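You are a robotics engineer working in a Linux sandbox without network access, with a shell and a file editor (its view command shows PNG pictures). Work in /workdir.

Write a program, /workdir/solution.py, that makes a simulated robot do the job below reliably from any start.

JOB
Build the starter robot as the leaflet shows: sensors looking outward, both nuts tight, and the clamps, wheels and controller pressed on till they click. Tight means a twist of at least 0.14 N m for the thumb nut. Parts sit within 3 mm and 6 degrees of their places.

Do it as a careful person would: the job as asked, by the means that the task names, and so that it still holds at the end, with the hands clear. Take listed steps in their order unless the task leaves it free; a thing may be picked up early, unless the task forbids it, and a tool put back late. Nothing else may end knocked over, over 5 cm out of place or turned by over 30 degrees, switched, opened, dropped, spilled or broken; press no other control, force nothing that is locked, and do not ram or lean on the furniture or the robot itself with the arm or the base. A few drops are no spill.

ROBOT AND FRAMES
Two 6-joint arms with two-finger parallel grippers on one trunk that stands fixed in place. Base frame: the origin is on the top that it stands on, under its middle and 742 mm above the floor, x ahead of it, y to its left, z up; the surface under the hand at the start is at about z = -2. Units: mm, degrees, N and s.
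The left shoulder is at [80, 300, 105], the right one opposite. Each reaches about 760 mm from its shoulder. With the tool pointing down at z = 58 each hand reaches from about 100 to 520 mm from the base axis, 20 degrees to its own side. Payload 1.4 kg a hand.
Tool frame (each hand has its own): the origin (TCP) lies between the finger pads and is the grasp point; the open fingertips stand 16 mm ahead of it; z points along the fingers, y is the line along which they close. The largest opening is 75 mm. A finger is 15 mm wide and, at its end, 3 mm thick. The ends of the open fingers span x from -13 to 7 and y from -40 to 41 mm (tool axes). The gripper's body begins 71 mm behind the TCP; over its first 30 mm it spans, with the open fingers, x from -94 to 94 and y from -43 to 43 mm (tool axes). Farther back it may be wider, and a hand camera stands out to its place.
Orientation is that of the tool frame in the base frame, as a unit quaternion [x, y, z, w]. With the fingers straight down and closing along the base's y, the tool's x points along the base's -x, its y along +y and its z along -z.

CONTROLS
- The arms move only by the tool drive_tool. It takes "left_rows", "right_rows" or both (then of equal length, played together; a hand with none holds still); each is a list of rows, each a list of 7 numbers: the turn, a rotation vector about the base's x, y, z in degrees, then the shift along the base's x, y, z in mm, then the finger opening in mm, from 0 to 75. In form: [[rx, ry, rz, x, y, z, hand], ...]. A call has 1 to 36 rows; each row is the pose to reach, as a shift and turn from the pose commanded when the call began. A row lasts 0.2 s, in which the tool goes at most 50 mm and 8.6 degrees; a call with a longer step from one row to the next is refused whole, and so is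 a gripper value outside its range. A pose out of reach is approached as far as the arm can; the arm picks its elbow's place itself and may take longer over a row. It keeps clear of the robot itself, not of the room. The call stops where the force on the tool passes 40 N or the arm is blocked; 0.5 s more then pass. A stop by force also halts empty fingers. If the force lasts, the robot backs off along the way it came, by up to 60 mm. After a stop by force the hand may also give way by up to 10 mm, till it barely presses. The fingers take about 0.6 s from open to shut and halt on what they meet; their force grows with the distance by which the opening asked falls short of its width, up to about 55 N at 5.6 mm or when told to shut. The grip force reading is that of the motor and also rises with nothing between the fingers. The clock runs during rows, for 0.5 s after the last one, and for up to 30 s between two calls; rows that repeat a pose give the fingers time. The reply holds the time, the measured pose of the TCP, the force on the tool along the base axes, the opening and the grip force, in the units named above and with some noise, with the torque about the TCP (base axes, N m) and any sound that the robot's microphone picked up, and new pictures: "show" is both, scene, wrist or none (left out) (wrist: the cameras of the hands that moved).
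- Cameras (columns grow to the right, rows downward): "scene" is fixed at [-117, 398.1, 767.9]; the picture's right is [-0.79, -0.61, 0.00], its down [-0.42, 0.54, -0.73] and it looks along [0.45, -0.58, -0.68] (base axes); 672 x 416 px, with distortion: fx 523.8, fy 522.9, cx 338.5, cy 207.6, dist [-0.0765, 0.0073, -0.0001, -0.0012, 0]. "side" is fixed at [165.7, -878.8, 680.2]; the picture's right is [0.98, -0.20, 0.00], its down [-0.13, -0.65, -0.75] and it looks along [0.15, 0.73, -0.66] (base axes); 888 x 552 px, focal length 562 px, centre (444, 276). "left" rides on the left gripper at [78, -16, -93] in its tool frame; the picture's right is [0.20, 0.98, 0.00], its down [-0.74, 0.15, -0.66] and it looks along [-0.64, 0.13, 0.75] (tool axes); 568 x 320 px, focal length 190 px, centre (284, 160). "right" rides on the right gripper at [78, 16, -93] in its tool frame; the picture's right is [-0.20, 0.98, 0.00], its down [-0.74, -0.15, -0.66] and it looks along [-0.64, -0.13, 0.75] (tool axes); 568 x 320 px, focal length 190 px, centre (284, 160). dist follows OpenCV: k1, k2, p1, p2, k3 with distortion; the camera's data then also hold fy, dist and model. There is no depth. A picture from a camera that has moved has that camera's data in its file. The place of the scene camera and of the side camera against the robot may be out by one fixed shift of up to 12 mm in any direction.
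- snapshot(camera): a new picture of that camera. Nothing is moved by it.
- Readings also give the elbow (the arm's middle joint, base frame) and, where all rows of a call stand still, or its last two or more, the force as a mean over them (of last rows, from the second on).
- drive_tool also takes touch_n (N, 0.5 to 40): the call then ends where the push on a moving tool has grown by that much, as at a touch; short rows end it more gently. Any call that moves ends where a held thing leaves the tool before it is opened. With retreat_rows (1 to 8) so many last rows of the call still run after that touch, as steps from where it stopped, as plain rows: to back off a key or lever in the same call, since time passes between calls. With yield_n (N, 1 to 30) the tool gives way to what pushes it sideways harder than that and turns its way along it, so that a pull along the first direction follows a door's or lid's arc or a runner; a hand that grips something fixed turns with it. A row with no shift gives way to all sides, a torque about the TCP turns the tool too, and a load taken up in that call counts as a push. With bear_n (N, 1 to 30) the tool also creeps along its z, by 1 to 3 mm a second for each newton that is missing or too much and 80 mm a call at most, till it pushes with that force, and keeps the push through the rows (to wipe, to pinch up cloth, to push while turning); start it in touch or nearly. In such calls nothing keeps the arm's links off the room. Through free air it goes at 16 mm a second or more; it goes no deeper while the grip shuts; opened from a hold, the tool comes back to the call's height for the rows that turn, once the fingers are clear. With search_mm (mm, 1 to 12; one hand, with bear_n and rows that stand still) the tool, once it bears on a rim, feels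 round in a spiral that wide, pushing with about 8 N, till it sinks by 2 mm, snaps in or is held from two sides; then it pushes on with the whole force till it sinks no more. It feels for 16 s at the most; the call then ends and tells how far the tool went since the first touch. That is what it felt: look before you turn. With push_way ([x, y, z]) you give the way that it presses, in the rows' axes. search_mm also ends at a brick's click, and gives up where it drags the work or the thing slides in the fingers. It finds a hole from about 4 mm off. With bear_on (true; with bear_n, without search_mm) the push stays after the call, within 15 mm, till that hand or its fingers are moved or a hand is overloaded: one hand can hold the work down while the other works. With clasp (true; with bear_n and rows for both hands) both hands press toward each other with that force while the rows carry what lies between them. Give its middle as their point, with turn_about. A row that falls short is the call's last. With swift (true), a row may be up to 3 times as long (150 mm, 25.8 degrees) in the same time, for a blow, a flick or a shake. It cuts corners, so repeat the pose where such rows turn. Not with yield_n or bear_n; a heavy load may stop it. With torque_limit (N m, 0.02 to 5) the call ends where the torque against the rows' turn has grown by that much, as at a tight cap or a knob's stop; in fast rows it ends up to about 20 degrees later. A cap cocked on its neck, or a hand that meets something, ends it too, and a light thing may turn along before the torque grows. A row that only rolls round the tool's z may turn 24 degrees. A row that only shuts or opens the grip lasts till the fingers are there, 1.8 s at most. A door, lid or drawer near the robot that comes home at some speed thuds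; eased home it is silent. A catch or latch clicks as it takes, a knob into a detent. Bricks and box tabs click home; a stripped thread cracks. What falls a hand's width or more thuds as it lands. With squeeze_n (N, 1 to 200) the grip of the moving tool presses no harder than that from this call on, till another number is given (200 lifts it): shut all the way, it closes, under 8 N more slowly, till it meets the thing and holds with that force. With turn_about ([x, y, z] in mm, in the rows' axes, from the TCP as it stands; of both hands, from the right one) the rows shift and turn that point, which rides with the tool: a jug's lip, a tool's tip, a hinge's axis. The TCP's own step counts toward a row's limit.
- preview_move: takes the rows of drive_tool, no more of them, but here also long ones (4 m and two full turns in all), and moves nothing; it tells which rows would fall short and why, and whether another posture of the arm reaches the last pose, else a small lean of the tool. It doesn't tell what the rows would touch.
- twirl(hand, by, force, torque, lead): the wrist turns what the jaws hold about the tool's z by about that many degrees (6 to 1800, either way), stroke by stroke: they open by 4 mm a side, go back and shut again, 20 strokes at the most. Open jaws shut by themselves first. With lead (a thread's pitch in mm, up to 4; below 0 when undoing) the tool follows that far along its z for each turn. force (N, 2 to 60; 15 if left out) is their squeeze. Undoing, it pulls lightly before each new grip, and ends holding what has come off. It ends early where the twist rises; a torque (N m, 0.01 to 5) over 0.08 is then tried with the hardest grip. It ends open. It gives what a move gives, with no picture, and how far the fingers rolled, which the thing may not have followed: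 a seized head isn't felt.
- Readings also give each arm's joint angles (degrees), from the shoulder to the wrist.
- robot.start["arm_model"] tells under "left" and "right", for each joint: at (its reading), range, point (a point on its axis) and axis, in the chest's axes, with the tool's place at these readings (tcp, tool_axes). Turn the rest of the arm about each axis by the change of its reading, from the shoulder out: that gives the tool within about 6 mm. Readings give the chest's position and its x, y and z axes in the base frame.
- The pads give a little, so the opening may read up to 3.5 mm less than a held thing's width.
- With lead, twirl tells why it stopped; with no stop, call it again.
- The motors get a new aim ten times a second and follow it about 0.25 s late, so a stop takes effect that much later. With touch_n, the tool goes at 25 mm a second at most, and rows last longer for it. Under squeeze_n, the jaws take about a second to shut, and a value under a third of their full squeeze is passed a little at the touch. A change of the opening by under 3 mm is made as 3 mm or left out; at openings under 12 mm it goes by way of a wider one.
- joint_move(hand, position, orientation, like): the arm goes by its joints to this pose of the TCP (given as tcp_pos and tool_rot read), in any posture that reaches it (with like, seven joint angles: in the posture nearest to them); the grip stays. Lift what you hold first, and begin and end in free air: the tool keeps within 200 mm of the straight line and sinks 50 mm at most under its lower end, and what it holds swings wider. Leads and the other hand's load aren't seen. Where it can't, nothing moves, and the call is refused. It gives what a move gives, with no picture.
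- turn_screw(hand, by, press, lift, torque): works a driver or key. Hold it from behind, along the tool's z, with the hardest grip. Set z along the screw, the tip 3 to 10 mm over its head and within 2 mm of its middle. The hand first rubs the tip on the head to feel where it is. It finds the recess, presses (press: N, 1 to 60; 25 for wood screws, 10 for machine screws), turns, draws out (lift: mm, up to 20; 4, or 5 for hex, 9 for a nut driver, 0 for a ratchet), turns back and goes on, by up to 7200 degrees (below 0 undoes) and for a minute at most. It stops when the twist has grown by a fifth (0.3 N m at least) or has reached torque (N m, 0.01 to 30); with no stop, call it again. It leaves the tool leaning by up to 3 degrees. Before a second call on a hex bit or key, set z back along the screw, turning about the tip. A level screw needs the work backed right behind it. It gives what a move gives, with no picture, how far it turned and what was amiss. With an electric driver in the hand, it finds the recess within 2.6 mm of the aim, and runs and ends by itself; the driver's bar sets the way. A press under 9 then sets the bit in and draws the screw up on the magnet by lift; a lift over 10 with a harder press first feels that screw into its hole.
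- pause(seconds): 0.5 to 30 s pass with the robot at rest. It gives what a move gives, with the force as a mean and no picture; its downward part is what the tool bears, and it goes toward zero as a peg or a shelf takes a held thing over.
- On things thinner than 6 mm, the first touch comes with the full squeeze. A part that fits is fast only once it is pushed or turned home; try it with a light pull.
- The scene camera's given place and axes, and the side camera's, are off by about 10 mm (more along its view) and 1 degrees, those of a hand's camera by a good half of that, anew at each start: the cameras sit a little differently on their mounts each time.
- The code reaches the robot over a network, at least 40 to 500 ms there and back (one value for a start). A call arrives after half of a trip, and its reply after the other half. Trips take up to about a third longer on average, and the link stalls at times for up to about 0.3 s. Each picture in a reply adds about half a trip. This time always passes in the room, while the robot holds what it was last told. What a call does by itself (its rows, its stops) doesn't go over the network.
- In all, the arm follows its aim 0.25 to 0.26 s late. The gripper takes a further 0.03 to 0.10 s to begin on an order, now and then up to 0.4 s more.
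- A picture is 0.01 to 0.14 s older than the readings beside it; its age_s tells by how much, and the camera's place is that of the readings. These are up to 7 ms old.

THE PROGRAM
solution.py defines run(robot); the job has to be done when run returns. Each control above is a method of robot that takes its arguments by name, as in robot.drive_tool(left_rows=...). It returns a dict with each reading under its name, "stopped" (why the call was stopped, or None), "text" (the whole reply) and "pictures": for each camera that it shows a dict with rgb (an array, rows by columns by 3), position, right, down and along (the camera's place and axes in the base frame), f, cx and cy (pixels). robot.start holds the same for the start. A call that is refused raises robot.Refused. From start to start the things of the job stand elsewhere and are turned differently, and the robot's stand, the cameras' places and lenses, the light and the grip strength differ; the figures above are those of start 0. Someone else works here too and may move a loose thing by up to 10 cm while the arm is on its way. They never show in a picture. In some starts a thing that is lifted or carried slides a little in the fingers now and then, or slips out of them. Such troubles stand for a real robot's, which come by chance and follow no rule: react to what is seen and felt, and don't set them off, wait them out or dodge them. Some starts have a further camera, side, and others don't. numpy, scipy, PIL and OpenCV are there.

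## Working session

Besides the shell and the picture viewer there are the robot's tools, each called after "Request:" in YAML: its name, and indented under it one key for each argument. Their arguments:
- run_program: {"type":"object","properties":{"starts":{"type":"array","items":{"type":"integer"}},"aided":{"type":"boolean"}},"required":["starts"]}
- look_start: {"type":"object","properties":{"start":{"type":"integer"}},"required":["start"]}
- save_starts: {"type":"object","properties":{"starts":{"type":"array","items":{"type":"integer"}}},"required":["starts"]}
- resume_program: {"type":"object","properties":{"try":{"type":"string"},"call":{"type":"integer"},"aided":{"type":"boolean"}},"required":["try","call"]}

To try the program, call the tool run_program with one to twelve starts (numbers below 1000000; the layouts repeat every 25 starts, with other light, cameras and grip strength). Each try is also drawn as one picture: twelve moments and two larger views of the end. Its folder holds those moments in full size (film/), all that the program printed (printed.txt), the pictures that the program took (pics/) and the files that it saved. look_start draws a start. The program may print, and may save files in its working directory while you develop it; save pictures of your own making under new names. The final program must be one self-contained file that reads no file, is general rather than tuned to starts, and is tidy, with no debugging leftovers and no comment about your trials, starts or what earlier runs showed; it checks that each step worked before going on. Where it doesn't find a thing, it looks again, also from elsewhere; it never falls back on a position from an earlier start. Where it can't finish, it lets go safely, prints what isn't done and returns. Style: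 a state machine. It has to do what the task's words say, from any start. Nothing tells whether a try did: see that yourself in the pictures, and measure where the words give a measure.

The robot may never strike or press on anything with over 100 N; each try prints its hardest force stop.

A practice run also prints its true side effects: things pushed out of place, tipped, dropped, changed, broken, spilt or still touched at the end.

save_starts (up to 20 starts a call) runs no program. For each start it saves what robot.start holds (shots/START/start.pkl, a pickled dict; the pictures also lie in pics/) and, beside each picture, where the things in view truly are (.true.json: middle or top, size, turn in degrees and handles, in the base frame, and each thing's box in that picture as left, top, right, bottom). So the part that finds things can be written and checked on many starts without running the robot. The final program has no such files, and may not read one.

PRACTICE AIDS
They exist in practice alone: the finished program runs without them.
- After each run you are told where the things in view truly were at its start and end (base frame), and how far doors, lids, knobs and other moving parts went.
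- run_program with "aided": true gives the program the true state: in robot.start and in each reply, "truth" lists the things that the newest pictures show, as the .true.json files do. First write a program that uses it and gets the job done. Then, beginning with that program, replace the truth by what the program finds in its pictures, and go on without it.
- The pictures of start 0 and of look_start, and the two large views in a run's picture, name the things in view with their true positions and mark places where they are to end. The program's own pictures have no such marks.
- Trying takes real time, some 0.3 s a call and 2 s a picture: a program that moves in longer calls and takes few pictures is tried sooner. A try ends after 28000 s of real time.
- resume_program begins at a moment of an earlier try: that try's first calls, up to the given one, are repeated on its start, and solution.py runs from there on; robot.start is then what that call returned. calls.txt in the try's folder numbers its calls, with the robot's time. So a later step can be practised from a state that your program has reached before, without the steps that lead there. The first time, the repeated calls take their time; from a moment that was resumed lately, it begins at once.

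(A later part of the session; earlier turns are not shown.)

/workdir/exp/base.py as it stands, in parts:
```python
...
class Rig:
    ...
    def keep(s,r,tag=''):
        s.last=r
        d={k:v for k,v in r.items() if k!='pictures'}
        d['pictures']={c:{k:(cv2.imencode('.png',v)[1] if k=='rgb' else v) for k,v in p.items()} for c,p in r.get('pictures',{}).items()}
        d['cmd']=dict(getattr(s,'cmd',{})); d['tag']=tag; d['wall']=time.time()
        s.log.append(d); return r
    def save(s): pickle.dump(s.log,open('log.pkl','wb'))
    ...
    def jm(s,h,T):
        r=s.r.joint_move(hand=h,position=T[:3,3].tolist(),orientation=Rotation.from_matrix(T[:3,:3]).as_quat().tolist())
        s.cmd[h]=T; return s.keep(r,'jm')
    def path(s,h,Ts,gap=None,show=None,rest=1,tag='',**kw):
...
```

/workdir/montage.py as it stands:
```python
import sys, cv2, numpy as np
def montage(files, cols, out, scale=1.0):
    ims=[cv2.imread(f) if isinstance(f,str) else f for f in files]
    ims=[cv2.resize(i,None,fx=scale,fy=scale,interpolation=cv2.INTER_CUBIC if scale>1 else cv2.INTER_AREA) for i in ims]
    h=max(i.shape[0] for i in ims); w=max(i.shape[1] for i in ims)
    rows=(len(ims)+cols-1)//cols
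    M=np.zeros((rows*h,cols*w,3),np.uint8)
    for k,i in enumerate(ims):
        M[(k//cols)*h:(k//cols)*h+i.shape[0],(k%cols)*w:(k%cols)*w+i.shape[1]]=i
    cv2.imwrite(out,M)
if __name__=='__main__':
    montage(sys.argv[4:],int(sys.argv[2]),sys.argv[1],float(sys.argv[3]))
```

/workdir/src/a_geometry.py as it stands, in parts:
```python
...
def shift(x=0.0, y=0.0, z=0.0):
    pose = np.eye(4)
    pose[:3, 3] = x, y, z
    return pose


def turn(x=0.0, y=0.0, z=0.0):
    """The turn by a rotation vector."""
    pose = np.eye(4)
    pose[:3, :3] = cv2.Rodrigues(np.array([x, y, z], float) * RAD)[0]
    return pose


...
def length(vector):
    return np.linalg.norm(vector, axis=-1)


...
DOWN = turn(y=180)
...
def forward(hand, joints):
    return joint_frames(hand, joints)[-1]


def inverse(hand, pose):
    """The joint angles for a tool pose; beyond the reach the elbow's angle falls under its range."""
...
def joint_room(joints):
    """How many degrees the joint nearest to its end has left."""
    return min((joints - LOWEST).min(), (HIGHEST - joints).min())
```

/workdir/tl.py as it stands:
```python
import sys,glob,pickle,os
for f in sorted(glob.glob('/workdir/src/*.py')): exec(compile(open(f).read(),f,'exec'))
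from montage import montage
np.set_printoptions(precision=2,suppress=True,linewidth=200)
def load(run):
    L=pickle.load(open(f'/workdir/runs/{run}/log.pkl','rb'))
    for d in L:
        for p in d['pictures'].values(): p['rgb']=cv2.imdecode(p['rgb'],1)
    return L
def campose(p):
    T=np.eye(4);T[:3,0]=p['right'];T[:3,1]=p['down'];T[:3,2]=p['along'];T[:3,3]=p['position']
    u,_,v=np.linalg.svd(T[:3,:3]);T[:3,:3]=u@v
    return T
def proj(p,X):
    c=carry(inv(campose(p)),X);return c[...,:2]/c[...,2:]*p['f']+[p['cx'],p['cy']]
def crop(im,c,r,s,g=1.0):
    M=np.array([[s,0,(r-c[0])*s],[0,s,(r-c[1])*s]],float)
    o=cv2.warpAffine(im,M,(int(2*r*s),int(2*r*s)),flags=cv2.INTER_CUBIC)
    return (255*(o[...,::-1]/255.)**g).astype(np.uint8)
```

View /tmp/m.png

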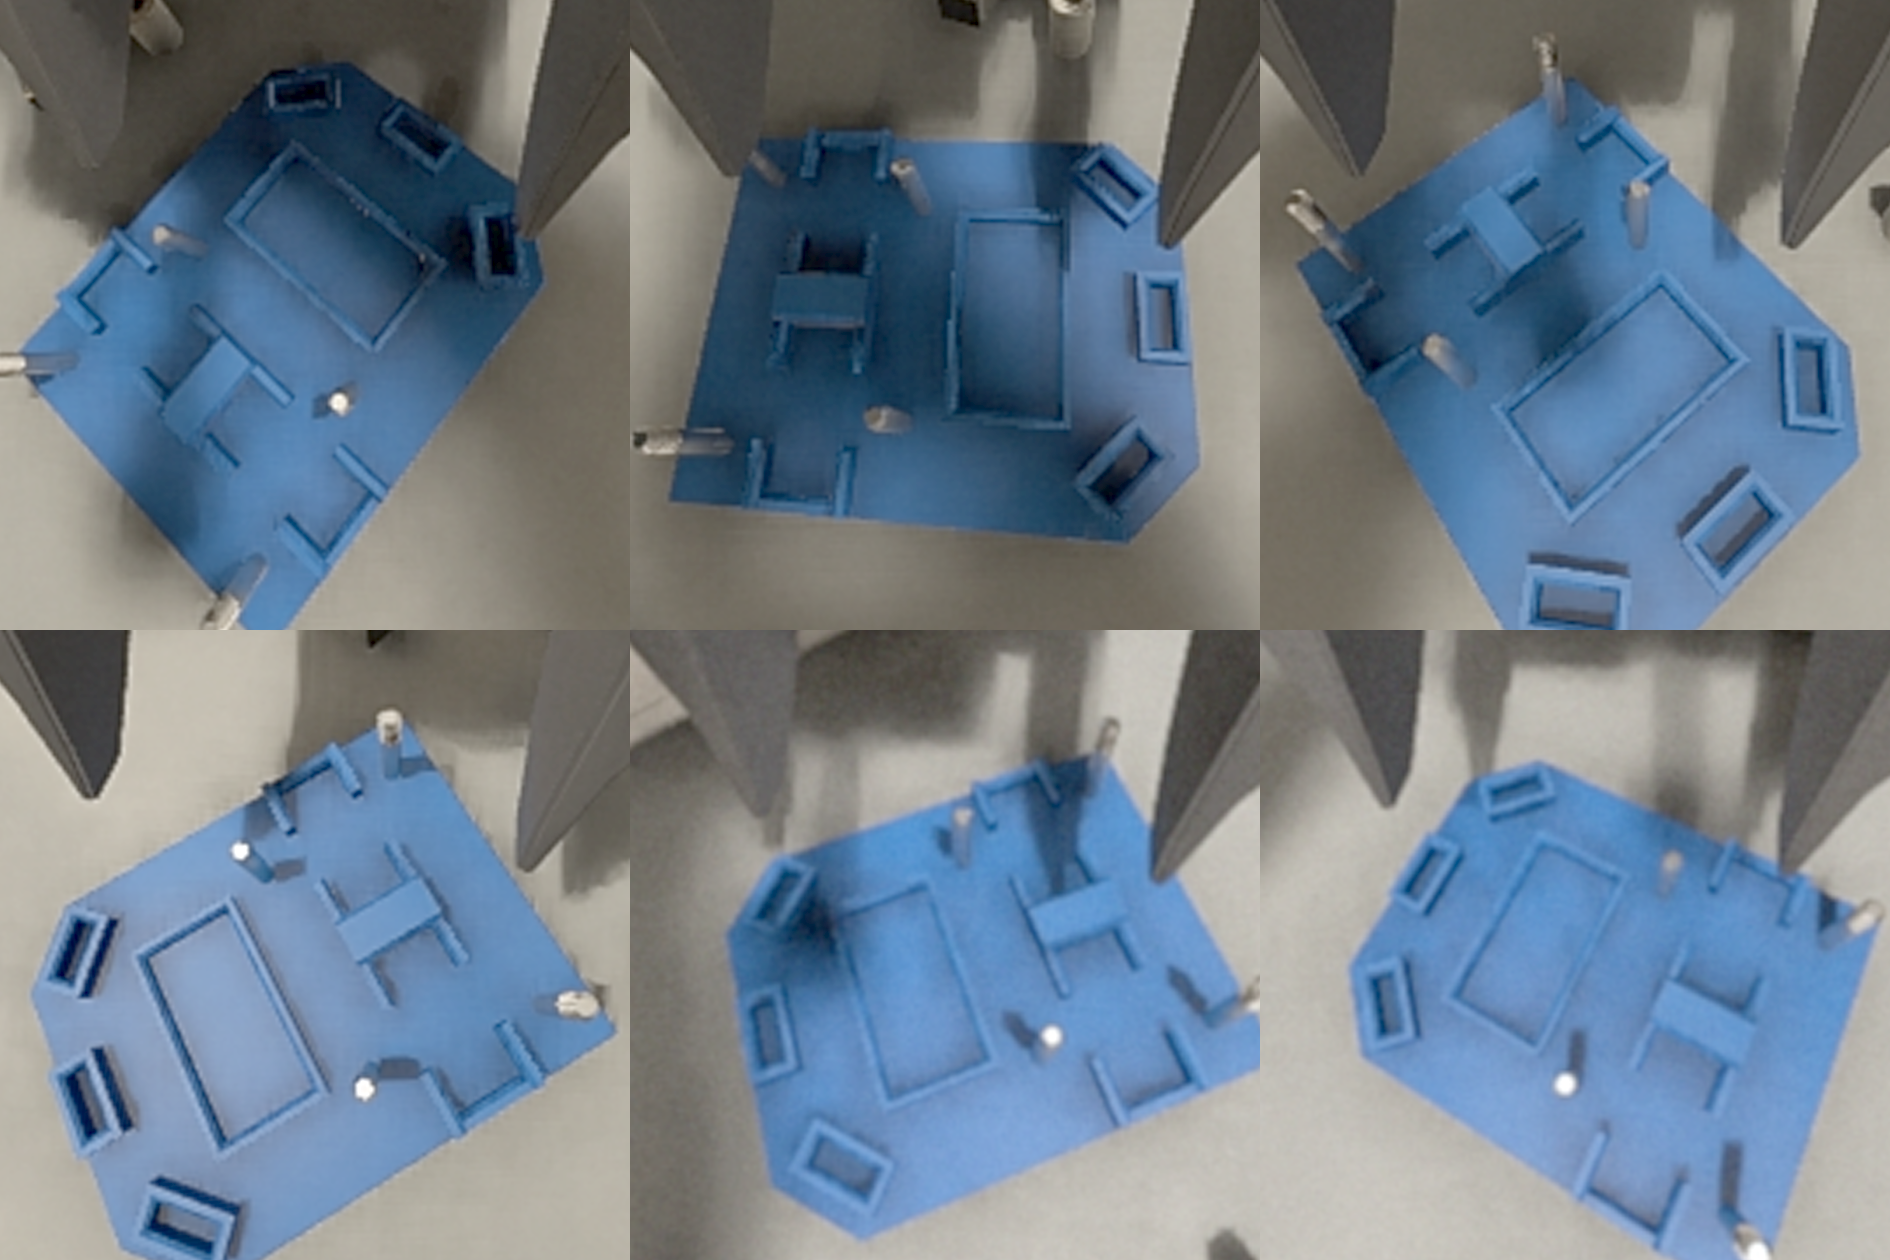

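```bash
cd /workdir; python3 -c "
from tl import *
ims=[]
L=load('008_start8')
for name,r in (('square motor',34),('motor clamp',24),('wall sensor',24),('drive wheel',48),('thumb nut',22),('yellow battery',36),('deck board',66),('spacer',22)):
  row=[]
  for i,d in enumerate(L):
    if d['tag']==name:
        for h,p in d['pictures'].items():
            t=min((t for t in L[0]['truth'] if t['name']==name),key=lambda t:length(np.array(t['centre'][:2])-d[h+'_tcp_pos'][:2]))
            c=proj(p,np.array(t['centre'])); 
            im=p['rgb'].astype(np.float32); e=np.abs(cv2.Laplacian(cv2.GaussianBlur(np.log(im+10),(0,0),1),-1)).sum(2)
            for it in range(5):
                yy,xx=np.mgrid[:320,:568]; w=np.maximum(e-.08,0)*(np.hypot(xx-c[0],yy-c[1])<r*.9)+1e-12*(np.hypot(xx-c[0],yy-c[1])<r); c=np.array([(w*xx).sum(),(w*yy).sum()])/w.sum()
            row.append(crop(p['rgb'],c,r,110/r,.65)[::-1,::-1])
  ims+=[row[int(k)] for k in np.linspace(0,len(row)-1,8)]
montage(ims,8,'/tmp/m.png')
"
```

```text
(no output)
```

View /tmp/m.png

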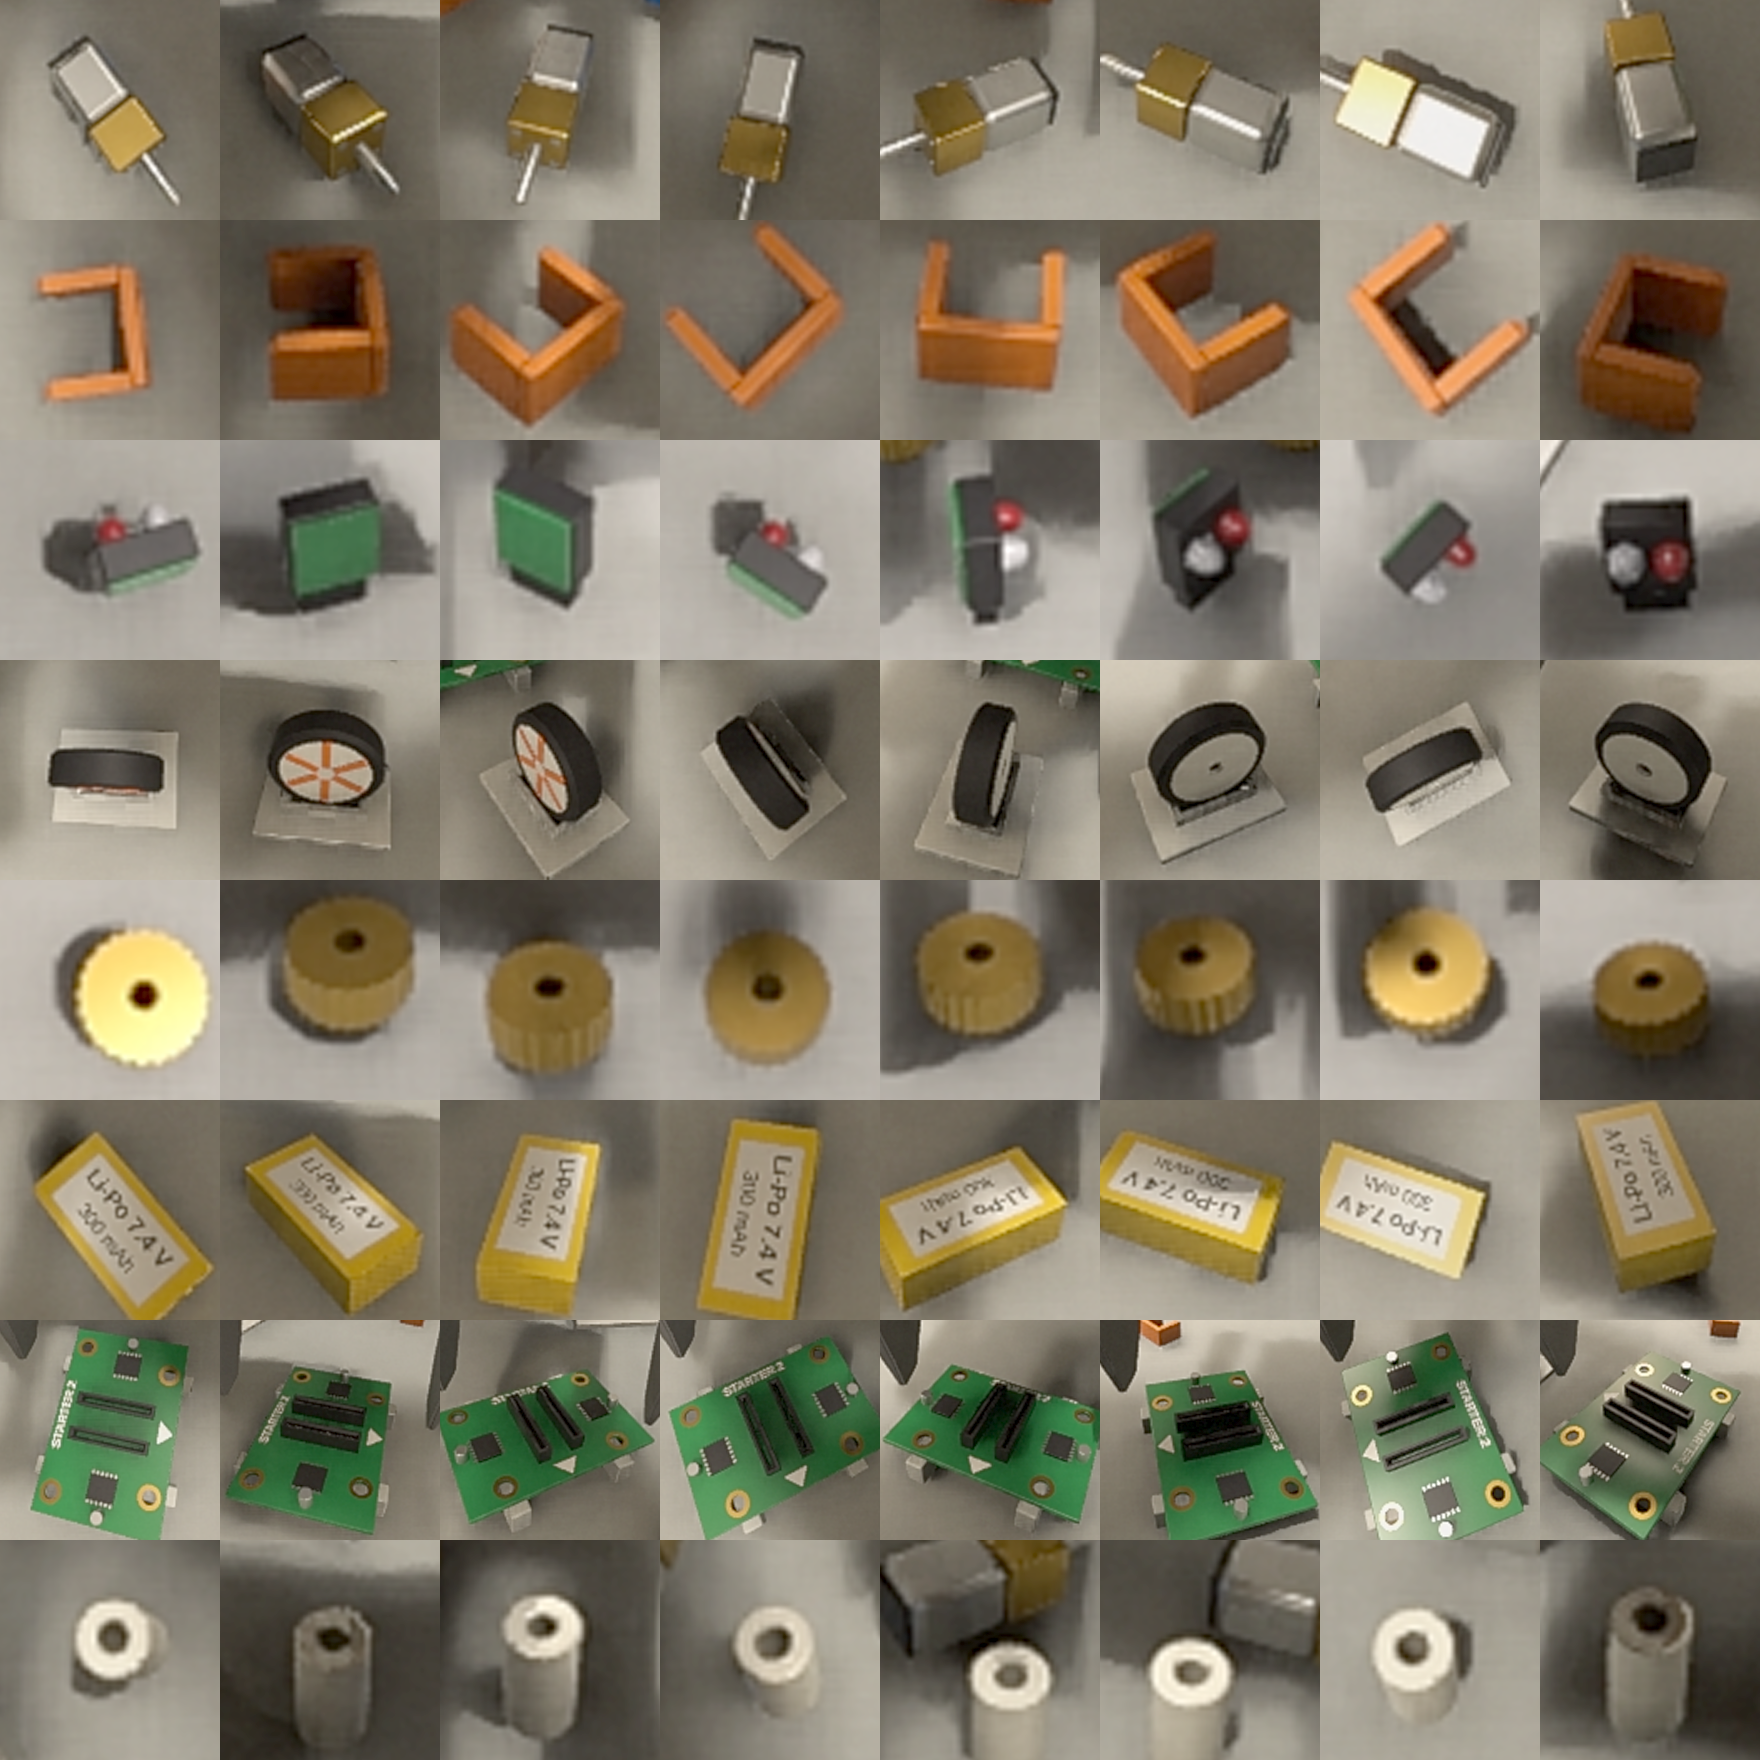

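```bash
cd /workdir; cat > exp/leaf.py <<'E'
def run(robot):
    g=Rig(robot); h='right'
    g.jm(h,shift(380,-300,120)@DOWN)
    c=np.array([388,-165,5]); az=22
    for k,yaw in enumerate((-100,-50,0,50,100)):
        for pitch in ((-15,15) if k%2 else (15,-15)):
            T=shift(c[0],c[1],62 if abs(yaw)<60 else 72)@turn(z=az+yaw)@shift(x=15+pitch*1.0)@turn(y=pitch)@DOWN
            if joint_room(inverse(h,T))>3: g.path(h,[T],show='wrist',tag='controller')
    g.path(h,[shift(400,-170,110)@turn(z=20)@DOWN])
    n=turn(z=14)
    for y,z,x in ((-250,45,530),(-200,45,520),(-150,45,505),(-100,45,495),(-80,120,510),(-160,120,530),(-240,120,550),(-240,200,580),(-160,200,560),(-80,200,540)):
        T=shift(x,y,z)@n@turn(y=-25 if z<50 else -35)@DOWN
        print(joint_room(inverse(h,T)))
        g.path(h,[T],show='wrist',tag='leaf')
    g.save()
E
cat src/a_geometry.py exp/base.py exp/leaf.py > solution.py
```

```text
(no output)
```

Request:
run_program:
  starts: [0]
  aided: true

```text
start 0: the program ran to its end; ended at 35 s after 20 calls; force stops 0; side effects: none; picture: runs/009_start0/film.png
truly, at the start (base frame, mm): robot chassis middle [287.0, -230.0, 23.0], turned -11.0 degrees; square motor middle [230.0, -117.0, 6.0], turned 81.0 degrees; square motor middle [390.0, -251.0, 6.0], turned 130.0 degrees; spacer middle [449.0, -366.0, 10.0], turned -177.0 degrees; spacer middle [372.0, -108.0, 10.0], turned 66.0 degrees; spacer middle [478.0, -399.0, 10.0], turned -19.0 degrees; spacer middle [212.0, -340.0, 10.0], turned -122.0 degrees; deck board middle [394.0, 23.0, 15.0], turned -83.0 degrees; yellow battery middle [284.0, 63.0, 6.0], turned -71.0 degrees; wall sensor middle [439.0, -129.0, 12.0], turned 120.0 degrees; wall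 sensor middle [439.0, -333.0, 12.0], turned -169.0 degrees; wall sensor middle [533.0, -442.0, 12.0], turned 174.0 degrees; motor clamp middle [414.0, 132.0, 5.0], turned 76.0 degrees; drive wheel middle [144.0, -90.0, 22.0], turned -120.0 degrees; thumb nut middle [339.0, -567.0, 6.0], turned -89.0 degrees; motor clamp middle [298.0, -332.0, 5.0], turned 75.0 degrees
truly, at the end (base frame, mm): robot chassis middle [287.0, -230.0, 23.0], turned -11.0 degrees; square motor middle [230.0, -117.0, 6.0], turned 81.0 degrees; square motor middle [390.0, -251.0, 6.0], turned 130.0 degrees; spacer middle [449.0, -366.0, 10.0], turned -177.0 degrees; spacer middle [372.0, -108.0, 10.0], turned 66.0 degrees; spacer middle [478.0, -399.0, 10.0], turned -19.0 degrees; spacer middle [212.0, -340.0, 10.0], turned -122.0 degrees; deck board middle [394.0, 23.0, 15.0], turned -83.0 degrees; yellow battery middle [284.0, 63.0, 6.0], turned -71.0 degrees; wall sensor middle [439.0, -129.0, 12.0], turned 120.0 degrees; wall sensor middle [439.0, -333.0, 12.0], turned -169.0 degrees; wall sensor middle [533.0, -442.0, 12.0], turned 174.0 degrees; motor clamp middle [414.0, 132.0, 5.0], turned 76.0 degrees; drive wheel middle [144.0, -90.0, 22.0], turned -120.0 degrees; thumb nut middle [339.0, -567.0, 6.0], turned -89.0 degrees; motor clamp middle [298.0, -332.0, 5.0], turned 75.0 degrees
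46.82509484287158
47.4056749442362
47.45364360639147
45.698697151111865
44.291150832694726
46.674875875445984
45.96234611320917
13.47840028867041
18.3441308047407
-0.5725094241024564
```

```bash
cd /workdir; python3 -c "
from tl import *
L=load('009_start0')
row=[];lf=[]
for i,d in enumerate(L):
    for h,p in d['pictures'].items():
        if d['tag']=='controller':
            c=proj(p,np.array([388,-165,5])); r=36
            row.append(crop(p['rgb'],c,r,142/r,.55)[::-1,::-1])
        if d['tag']=='leaf': lf.append(crop(p['rgb'],[284,160],142,2,.8)[::-1,::-1])
montage(row[:6],6,'/tmp/m1.png')
montage([lf[i] for i in (0,2,4,5,7,8)],3,'/tmp/m2.png')
L=load('008_start8')
montage([(255*(d['pictures']['right']['rgb'][...,::-1]/255.)**.6).astype(np.uint8) for d in L[-6:]][::2],3,'/tmp/m3.png')
cv2.imwrite('/tmp/m.png',np.vstack([cv2.imread(f'/tmp/m{i}.png')[:,:1698] for i in (1,2,3)]))
"
```

```text
(no output)
```

View /tmp/m.png

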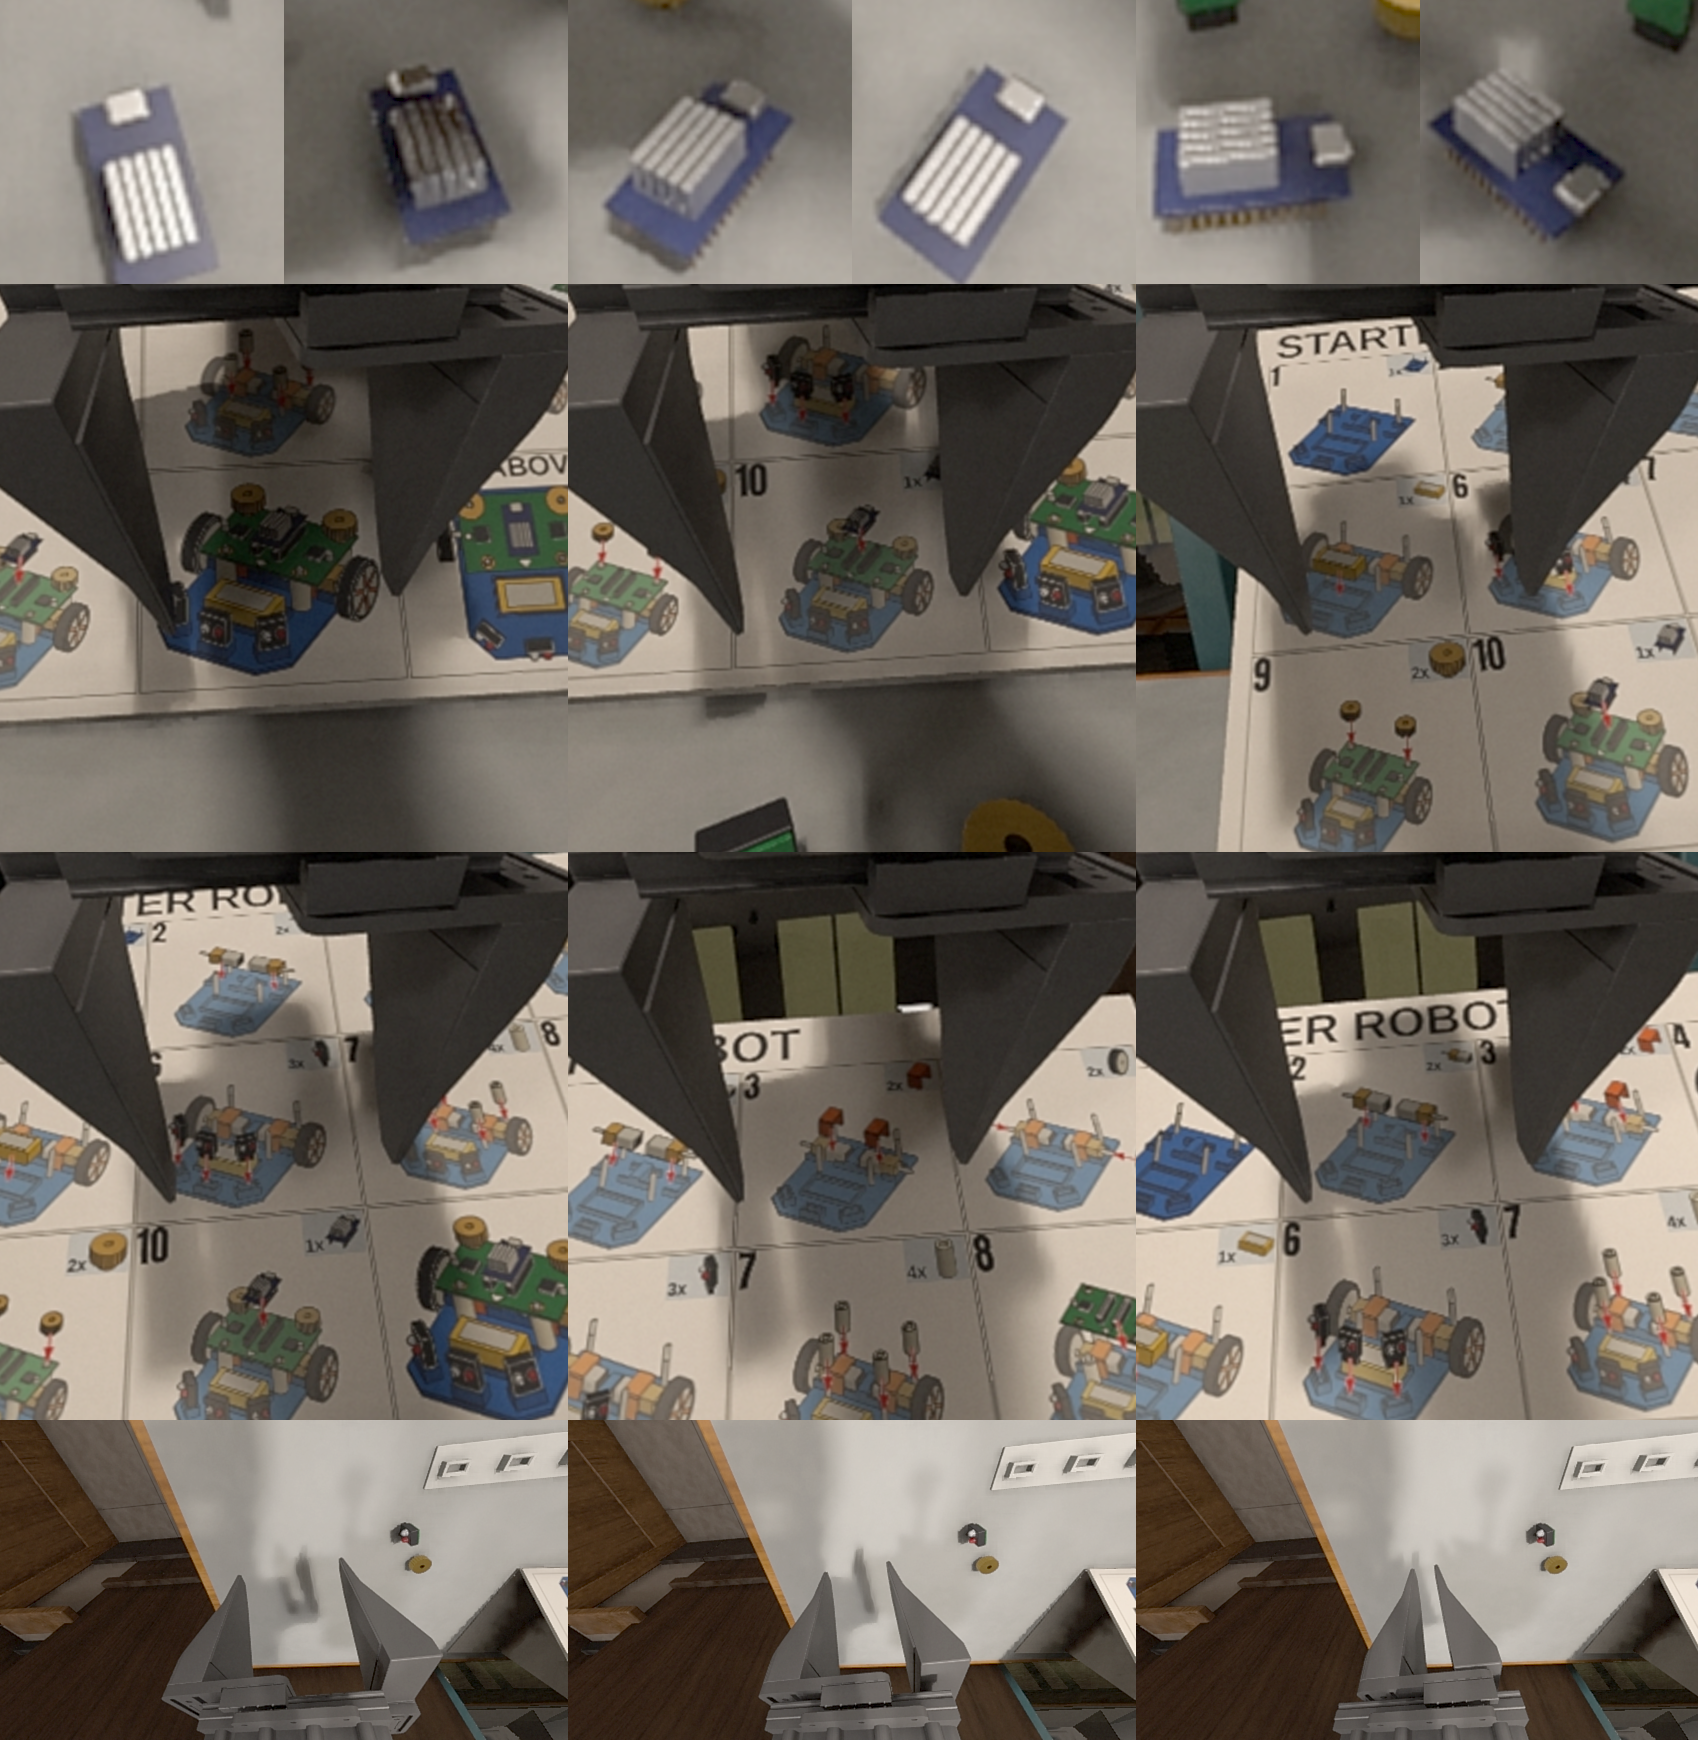

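```bash
cd /workdir; cat > exp/steps.py <<'E'
def run(robot):
    g=Rig(robot); h='right'
    T0=shift(330,-100,100)@turn(z=30)@DOWN
    g.jm(h,T0)
    def go(T,tag,rest=1):
        g.path(h,[T],rest=rest,tag=tag)
    for ax in range(3):
        for v in (-5,0,.5,1,1.5,2,1.5,1,.5,0,-.5,-1,-1.5,-2,-3,-4,0):
            go(shift(*(np.eye(3)[ax]*v))@T0,f'{ax} {v}')
    for k in range(3): g.keep(robot.pause(seconds=1.0),'pause')
    rng=np.random.default_rng(0)
    for k in range(12):
        go(shift(*rng.normal(size=3)*8)@T0@turn(*rng.normal(size=3)*2),'rand',rest=0)
        g.keep(robot.pause(seconds=1.0),'pause')
    g.save()
E
cat src/a_geometry.py exp/base.py exp/steps.py > solution.py
```

```text
(no output)
```

Request:
run_program:
  starts: [8]

```text
start 8: the program ran to its end; ended at 103 s after 79 calls; force stops 0; side effects: none; picture: runs/010_start8/film.png
truly, at the start (base frame, mm): robot chassis middle [294.0, 136.0, 20.0], turned -70.0 degrees; square motor middle [323.0, 251.0, 3.0], turned 122.0 degrees; square motor middle [327.0, 24.0, 3.0], turned 90.0 degrees; spacer middle [433.0, 205.0, 7.0], turned 178.0 degrees; spacer middle [292.0, 44.0, 7.0], turned -46.0 degrees; spacer middle [112.0, 150.0, 7.0], turned 34.0 degrees; spacer middle [231.0, -297.0, 7.0], turned -31.0 degrees; deck board middle [403.0, 392.0, 12.0], turned -81.0 degrees; yellow battery middle [243.0, 293.0, 3.0], turned 134.0 degrees; wall sensor middle [140.0, -64.0, 9.0], turned -148.0 degrees; wall sensor middle [185.0, 40.0, 9.0], turned -169.0 degrees; wall sensor middle [354.0, -236.0, 9.0], turned 10.0 degrees; motor clamp middle [374.0, 497.0, 2.0], turned -141.0 degrees; drive wheel middle [313.0, 367.0, 19.0], turned -89.0 degrees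; thumb nut middle [356.0, -43.0, 3.0], turned 20.0 degrees; motor clamp middle [387.0, 238.0, 2.0], turned -178.0 degrees
truly, at the end (base frame, mm): robot chassis middle [294.0, 136.0, 20.0], turned -70.0 degrees; square motor middle [323.0, 251.0, 3.0], turned 122.0 degrees; square motor middle [327.0, 24.0, 3.0], turned 90.0 degrees; spacer middle [433.0, 205.0, 7.0], turned 178.0 degrees; spacer middle [292.0, 44.0, 7.0], turned -46.0 degrees; spacer middle [112.0, 150.0, 7.0], turned 34.0 degrees; spacer middle [231.0, -297.0, 7.0], turned -31.0 degrees; deck board middle [403.0, 392.0, 12.0], turned -81.0 degrees; yellow battery middle [243.0, 293.0, 3.0], turned 134.0 degrees; wall sensor middle [140.0, -64.0, 9.0], turned -148.0 degrees; wall sensor middle [185.0, 40.0, 9.0], turned -169.0 degrees; wall sensor middle [354.0, -236.0, 9.0], turned 10.0 degrees; motor clamp middle [374.0, 497.0, 2.0], turned -141.0 degrees; drive wheel middle [313.0, 367.0, 19.0], turned -89.0 degrees; thumb nut middle [356.0, -43.0, 3.0], turned 20.0 degrees; motor clamp middle [387.0, 238.0, 2.0], turned -178.0 degrees
```

```bash
cd /workdir; cat >> tl.py <<'E'
def rd(d,h):
    T=shift(*d[h+'_tcp_pos']); T[:3,:3]=Rotation.from_quat(d[h+'_tool_rot']).as_matrix(); return T
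E
python3 -c "
from tl import *
L=load('010_start8');h='right'
T0=L[1]['cmd'][h]
for d in L[1:19]+L[36:68]:
    q=np.array(d['right_joint angles'])[[0,1,3,4,5,6]]-[0,0,0,0,90,0]
    print(d['tag'],d['clock'],rd(d,h)[:3,3]-T0[:3,3],inverse(h,rd(d,h))-inverse(h,d['cmd'][h]),d['right_force'])
print(L[-1]['wall']-L[1]['wall'],len(L))
"
```

```text
jm 1.4 [ 0.4  2.2 -1.7] [ 0.23  0.5  -0.31 -0.08 -0.04  0.1 ] [1.0, 2.3, 0.5]
0 -5 2.6 [-5.1  0.7 -1.7] [ 0.02  0.51 -0.26  0.17 -0.17  0.01] [0.8, 0.8, 0.7]
0 0 3.8 [-1.1  1.6  1.6] [ 0.22 -0.29  0.   -0.01 -0.13  0.32] [-0.8, 0.2, -0.2]
0 0.5 5.0 [-1.1  1.6  1.6] [ 0.27 -0.39  0.14 -0.05 -0.13  0.36] [-0.5, -0.6, -0.3]
0 1 6.2 [0.2 2.4 1. ] [ 0.34 -0.08 -0.15 -0.02 -0.02  0.43] [-0.3, -0.4, -0.4]
0 1.5 7.4 [0.8 1.1 0.7] [ 0.13 -0.03 -0.12  0.11 -0.11  0.33] [-0.2, -0.3, 0.0]
0 2 8.6 [0.8 1.1 0.7] [ 0.17 -0.13  0.02  0.07 -0.11  0.37] [0.0, -0.8, -0.2]
0 1.5 9.8 [0.8 1.1 0.7] [ 0.13 -0.03 -0.12  0.11 -0.11  0.33] [-0.7, -0.2, -0.1]
0 1 11.1 [0.3 1.  0.4] [ 0.11 -0.04 -0.04  0.04 -0.11  0.32] [0.4, 0.2, 0.3]
0 0.5 12.3 [0.4 1.  0.3] [ 0.06  0.07 -0.18  0.06 -0.11  0.26] [-0.1, -0.4, -0.7]
0 0 13.5 [0.4 1.  0.3] [ 0.02  0.17 -0.31  0.1  -0.11  0.22] [0.5, -0.6, -0.5]
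0 -0.5 14.7 [-0.3  0.6 -0.8] [-0.03  0.19 -0.07 -0.05 -0.15  0.17] [0.5, 1.2, -0.1]
0 -1 15.9 [-0.5  0.9 -0.9] [-0.02  0.29 -0.19 -0.03 -0.15  0.18] [-0.1, 0.6, 0.5]
0 -1.5 17.1 [-1.4  1.  -1.8] [ 0.05  0.48 -0.22  0.06 -0.12  0.14] [0.6, 1.0, 0.1]
0 -2 18.4 [-2.   0.6 -1.9] [ 0.01  0.41 -0.09  0.   -0.12  0.1 ] [-0.2, 0.0, 0.4]
0 -3 19.6 [-2.5  0.4 -1.2] [-0.06  0.47 -0.34  0.19 -0.12  0.03] [0.3, 0.1, 0.1]
0 -4 20.8 [-3.6 -0.2 -1.7] [-0.13  0.48 -0.22  0.16 -0.16 -0.15] [0.1, 0.3, 0.4]
0 0 22.0 [0.  0.8 0.9] [ 0.05 -0.04 -0.16  0.06 -0.07  0.25] [1.1, 0.7, 0.6]
2 -5 43.8 [ 0.   0.1 -4.5] [-0.04 -0.14  0.06 -0.07 -0.07  0.16] [0.3, 0.1, 0.1]
2 0 45.0 [-0.4  0.  -0.1] [-0.04 -0.12  0.19 -0.11 -0.11  0.17] [-0.6, -0.6, -0.6]
2 0.5 46.2 [-0.4  0.  -0.1] [-0.04 -0.12  0.3  -0.22 -0.11  0.17] [-0.4, 0.1, -0.8]
2 1 47.4 [-0.8 -0.1  0.2] [-0.03 -0.1   0.34 -0.17 -0.15  0.17] [0.0, -0.7, 0.1]
2 1.5 48.6 [0.3 0.2 1.4] [-0.05 -0.07  0.09 -0.17 -0.07  0.15] [0.3, -0.1, -0.4]
2 2 49.8 [0.  0.5 2.6] [ 0.01 -0.08 -0.04 -0.02 -0.07  0.21] [-0.9, -0.5, -0.3]
2 1.5 51.0 [0.  0.5 2.6] [ 0.01 -0.09 -0.15  0.09 -0.07  0.21] [-0.3, -0.7, -1.1]
2 1 52.2 [0.1 0.6 2.6] [ 0.03 -0.16 -0.18  0.08 -0.03  0.23] [-0.2, -0.6, -0.3]
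2 0.5 53.5 [-0.1  0.   1.1] [-0.04 -0.17  0.08 -0.06 -0.07  0.16] [0.4, 0.3, 0.9]
2 0 54.7 [-0.2  0.3  1. ] [ 0.   -0.15 -0.03  0.04 -0.07  0.21] [0.3, -0.6, -0.5]
2 -0.5 55.9 [-0.2  0.3  1. ] [ 0.   -0.16 -0.14  0.15 -0.07  0.21] [0.1, -0.3, -0.4]
2 -1 57.1 [-0.1  0.5  0.5] [ 0.02 -0.11 -0.21  0.17 -0.07  0.22] [-0.3, -0.1, 0.0]
2 -1.5 58.4 [-0.1  0.5  0.5] [ 0.02 -0.11 -0.32  0.28 -0.07  0.22] [-0.1, 0.4, 0.7]
2 -2 59.6 [-0.7 -0.2 -0.9] [-0.05 -0.11 -0.08  0.26 -0.15  0.15] [0.7, 0.4, -0.1]
2 -3 60.8 [-0.7 -0.2 -1.7] [-0.05 -0.11 -0.13  0.3  -0.15  0.15] [-0.1, 0.4, 0.6]
2 -4 62.0 [-0.9  0.  -1.9] [-0.01 -0.13 -0.28  0.48 -0.15  0.19] [0.1, -0.1, 0.6]
2 0 63.2 [-0.6  0.3  0.3] [ 0.03 -0.12  0.09 -0.02 -0.11  0.12] [-0.6, -0.8, -1.4]
pause 65.1 [-0.6  0.3  0.3] [ 0.03 -0.12  0.09 -0.02 -0.11  0.12] [-0.2, -0.2, 0.8]
pause 66.9 [-0.6  0.3  0.3] [ 0.03 -0.12  0.09 -0.02 -0.11  0.12] [-0.3, 0.4, -0.1]
pause 68.7 [-0.6  0.3  0.3] [ 0.03 -0.12  0.09 -0.02 -0.11  0.12] [-0.4, -0.4, 0.7]
rand 69.7 [ 0.8 -1.   3.2] [-0.04  0.33  0.03  0.   -0.18 -0.19] [-2.4, -0.6, -1.2]
pause 71.5 [ 0.6 -0.6  3.3] [-0.    0.31  0.03 -0.02 -0.29 -0.27] [0.5, -0.7, -0.5]
rand 72.5 [ 9.   6.6 -5.3] [ 0.04 -0.65  0.82 -0.41  0.1   0.06] [-2.1, -0.9, -0.4]
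pause 74.3 [ 8.9  6.4 -5.1] [ 0.06 -0.55  0.65 -0.19  0.17  0.07] [-1.3, 0.4, 0.2]
rand 75.3 [-17.1  -2.2 -10.4] [-0.29  0.36 -0.36  0.15 -0.21 -0.29] [2.5, 1.4, 0.7]
pause 77.1 [-17.4  -2.4 -10.6] [-0.31  0.39 -0.33  0.21 -0.25 -0.31] [0.5, 0.0, 1.0]
rand 78.3 [ 3.4  7.6 -0.6] [-0.17 -0.35  0.37 -0.28 -0.14 -0.09] [2.8, 1.0, 0.6]
pause 80.1 [ 3.5  7.3 -0.8] [-0.17 -0.23  0.26 -0.15 -0.08 -0.2 ] [0.1, -0.3, 0.4]
rand 81.1 [ 7.1  0.7 -6.7] [ 0.16 -0.08  0.26 -0.24  0.34  0.04] [-0.8, -0.7, 0.6]
pause 83.0 [ 7.3 -0.1 -6.6] [ 0.09 -0.11  0.29 -0.2   0.45 -0.01] [-0.6, 0.4, 0.0]
rand 84.0 [-6.9 -1.8 -2.8] [-0.15  0.19  0.08 -0.29 -0.    0.07] [1.1, 0.5, 0.4]
pause 85.8 [-7.3 -1.8 -3.2] [-0.12  0.23  0.14 -0.28 -0.04 -0.01] [0.3, 0.3, 0.0]
52.447027921676636 80
```

```bash
cd /workdir; cat > exp/steps.py <<'E'
def run(robot):
    g=Rig(robot); h='right'
    T0=shift(420,-300,90)@DOWN
    g.jm(h,T0); q0=inverse(h,T0)
    def go(T,tag,rest=1):
        g.path(h,T if isinstance(T,list) else [T],rest=rest,tag=tag)
    s=np.array([1,1,-1,1,1,1])
    for v in list(np.arange(0,1.5,.08))+list(np.arange(1.5,0,-.08)):
        go(forward(h,q0+v*s),f'ramp {v:.2f}')
    for k in range(8):
        go(shift(.2*k,.2*k,15)@forward(h,q0+[1,0,0,0,1,1]),'up')
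        go(shift(.2*k,.2*k,0)@T0,f'down {k}')
        go([shift(.2*k,.2*k,-z)@T0 for z in (1,2,3,4)],f'more {k}')
    rng=np.random.default_rng(0)
    for k in range(10):
        T=shift(*rng.normal(size=3)*3)@T0; q=inverse(h,T)
        go([forward(h,q+s*a*(-1)**i) for i,a in enumerate(np.linspace(.9,0,12))],'dither')
    g.save()
E
cat src/a_geometry.py exp/base.py exp/steps.py > solution.py
```

```text
(no output)
```

Request:
run_program:
  starts: [8]
  aided: true

```text
start 8: the program ran to its end; ended at 115 s after 73 calls; force stops 0; side effects: none; picture: runs/011_start8/film.png
truly, at the start (base frame, mm): robot chassis middle [294.0, 136.0, 20.0], turned -70.0 degrees; square motor middle [323.0, 251.0, 3.0], turned 122.0 degrees; square motor middle [327.0, 24.0, 3.0], turned 90.0 degrees; spacer middle [433.0, 205.0, 7.0], turned 178.0 degrees; spacer middle [292.0, 44.0, 7.0], turned -46.0 degrees; spacer middle [112.0, 150.0, 7.0], turned 34.0 degrees; spacer middle [231.0, -297.0, 7.0], turned -31.0 degrees; deck board middle [403.0, 392.0, 12.0], turned -81.0 degrees; yellow battery middle [243.0, 293.0, 3.0], turned 134.0 degrees; wall sensor middle [140.0, -64.0, 9.0], turned -148.0 degrees; wall sensor middle [185.0, 40.0, 9.0], turned -169.0 degrees; wall sensor middle [354.0, -236.0, 9.0], turned 10.0 degrees; motor clamp middle [374.0, 497.0, 2.0], turned -141.0 degrees; drive wheel middle [313.0, 367.0, 19.0], turned -89.0 degrees; thumb nut middle [356.0, -43.0, 3.0], turned 20.0 degrees; motor clamp middle [387.0, 238.0, 2.0], turned -178.0 degrees
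truly, at the end (base frame, mm): robot chassis middle [294.0, 136.0, 20.0], turned -70.0 degrees; square motor middle [323.0, 251.0, 3.0], turned 122.0 degrees; square motor middle [327.0, 24.0, 3.0], turned 90.0 degrees; spacer middle [433.0, 205.0, 7.0], turned 178.0 degrees; spacer middle [292.0, 44.0, 7.0], turned -46.0 degrees; spacer middle [112.0, 150.0, 7.0], turned 34.0 degrees; spacer middle [231.0, -297.0, 7.0], turned -31.0 degrees; deck board middle [403.0, 392.0, 12.0], turned -81.0 degrees; yellow battery middle [243.0, 293.0, 3.0], turned 134.0 degrees; wall sensor middle [140.0, -64.0, 9.0], turned -148.0 degrees; wall sensor middle [185.0, 40.0, 9.0], turned -169.0 degrees; wall sensor middle [354.0, -236.0, 9.0], turned 10.0 degrees; motor clamp middle [374.0, 497.0, 2.0], turned -141.0 degrees; drive wheel middle [313.0, 367.0, 19.0], turned -89.0 degrees; thumb nut middle [356.0, -43.0, 3.0], turned 20.0 degrees; motor clamp middle [387.0, 238.0, 2.0], turned -178.0 degrees
```

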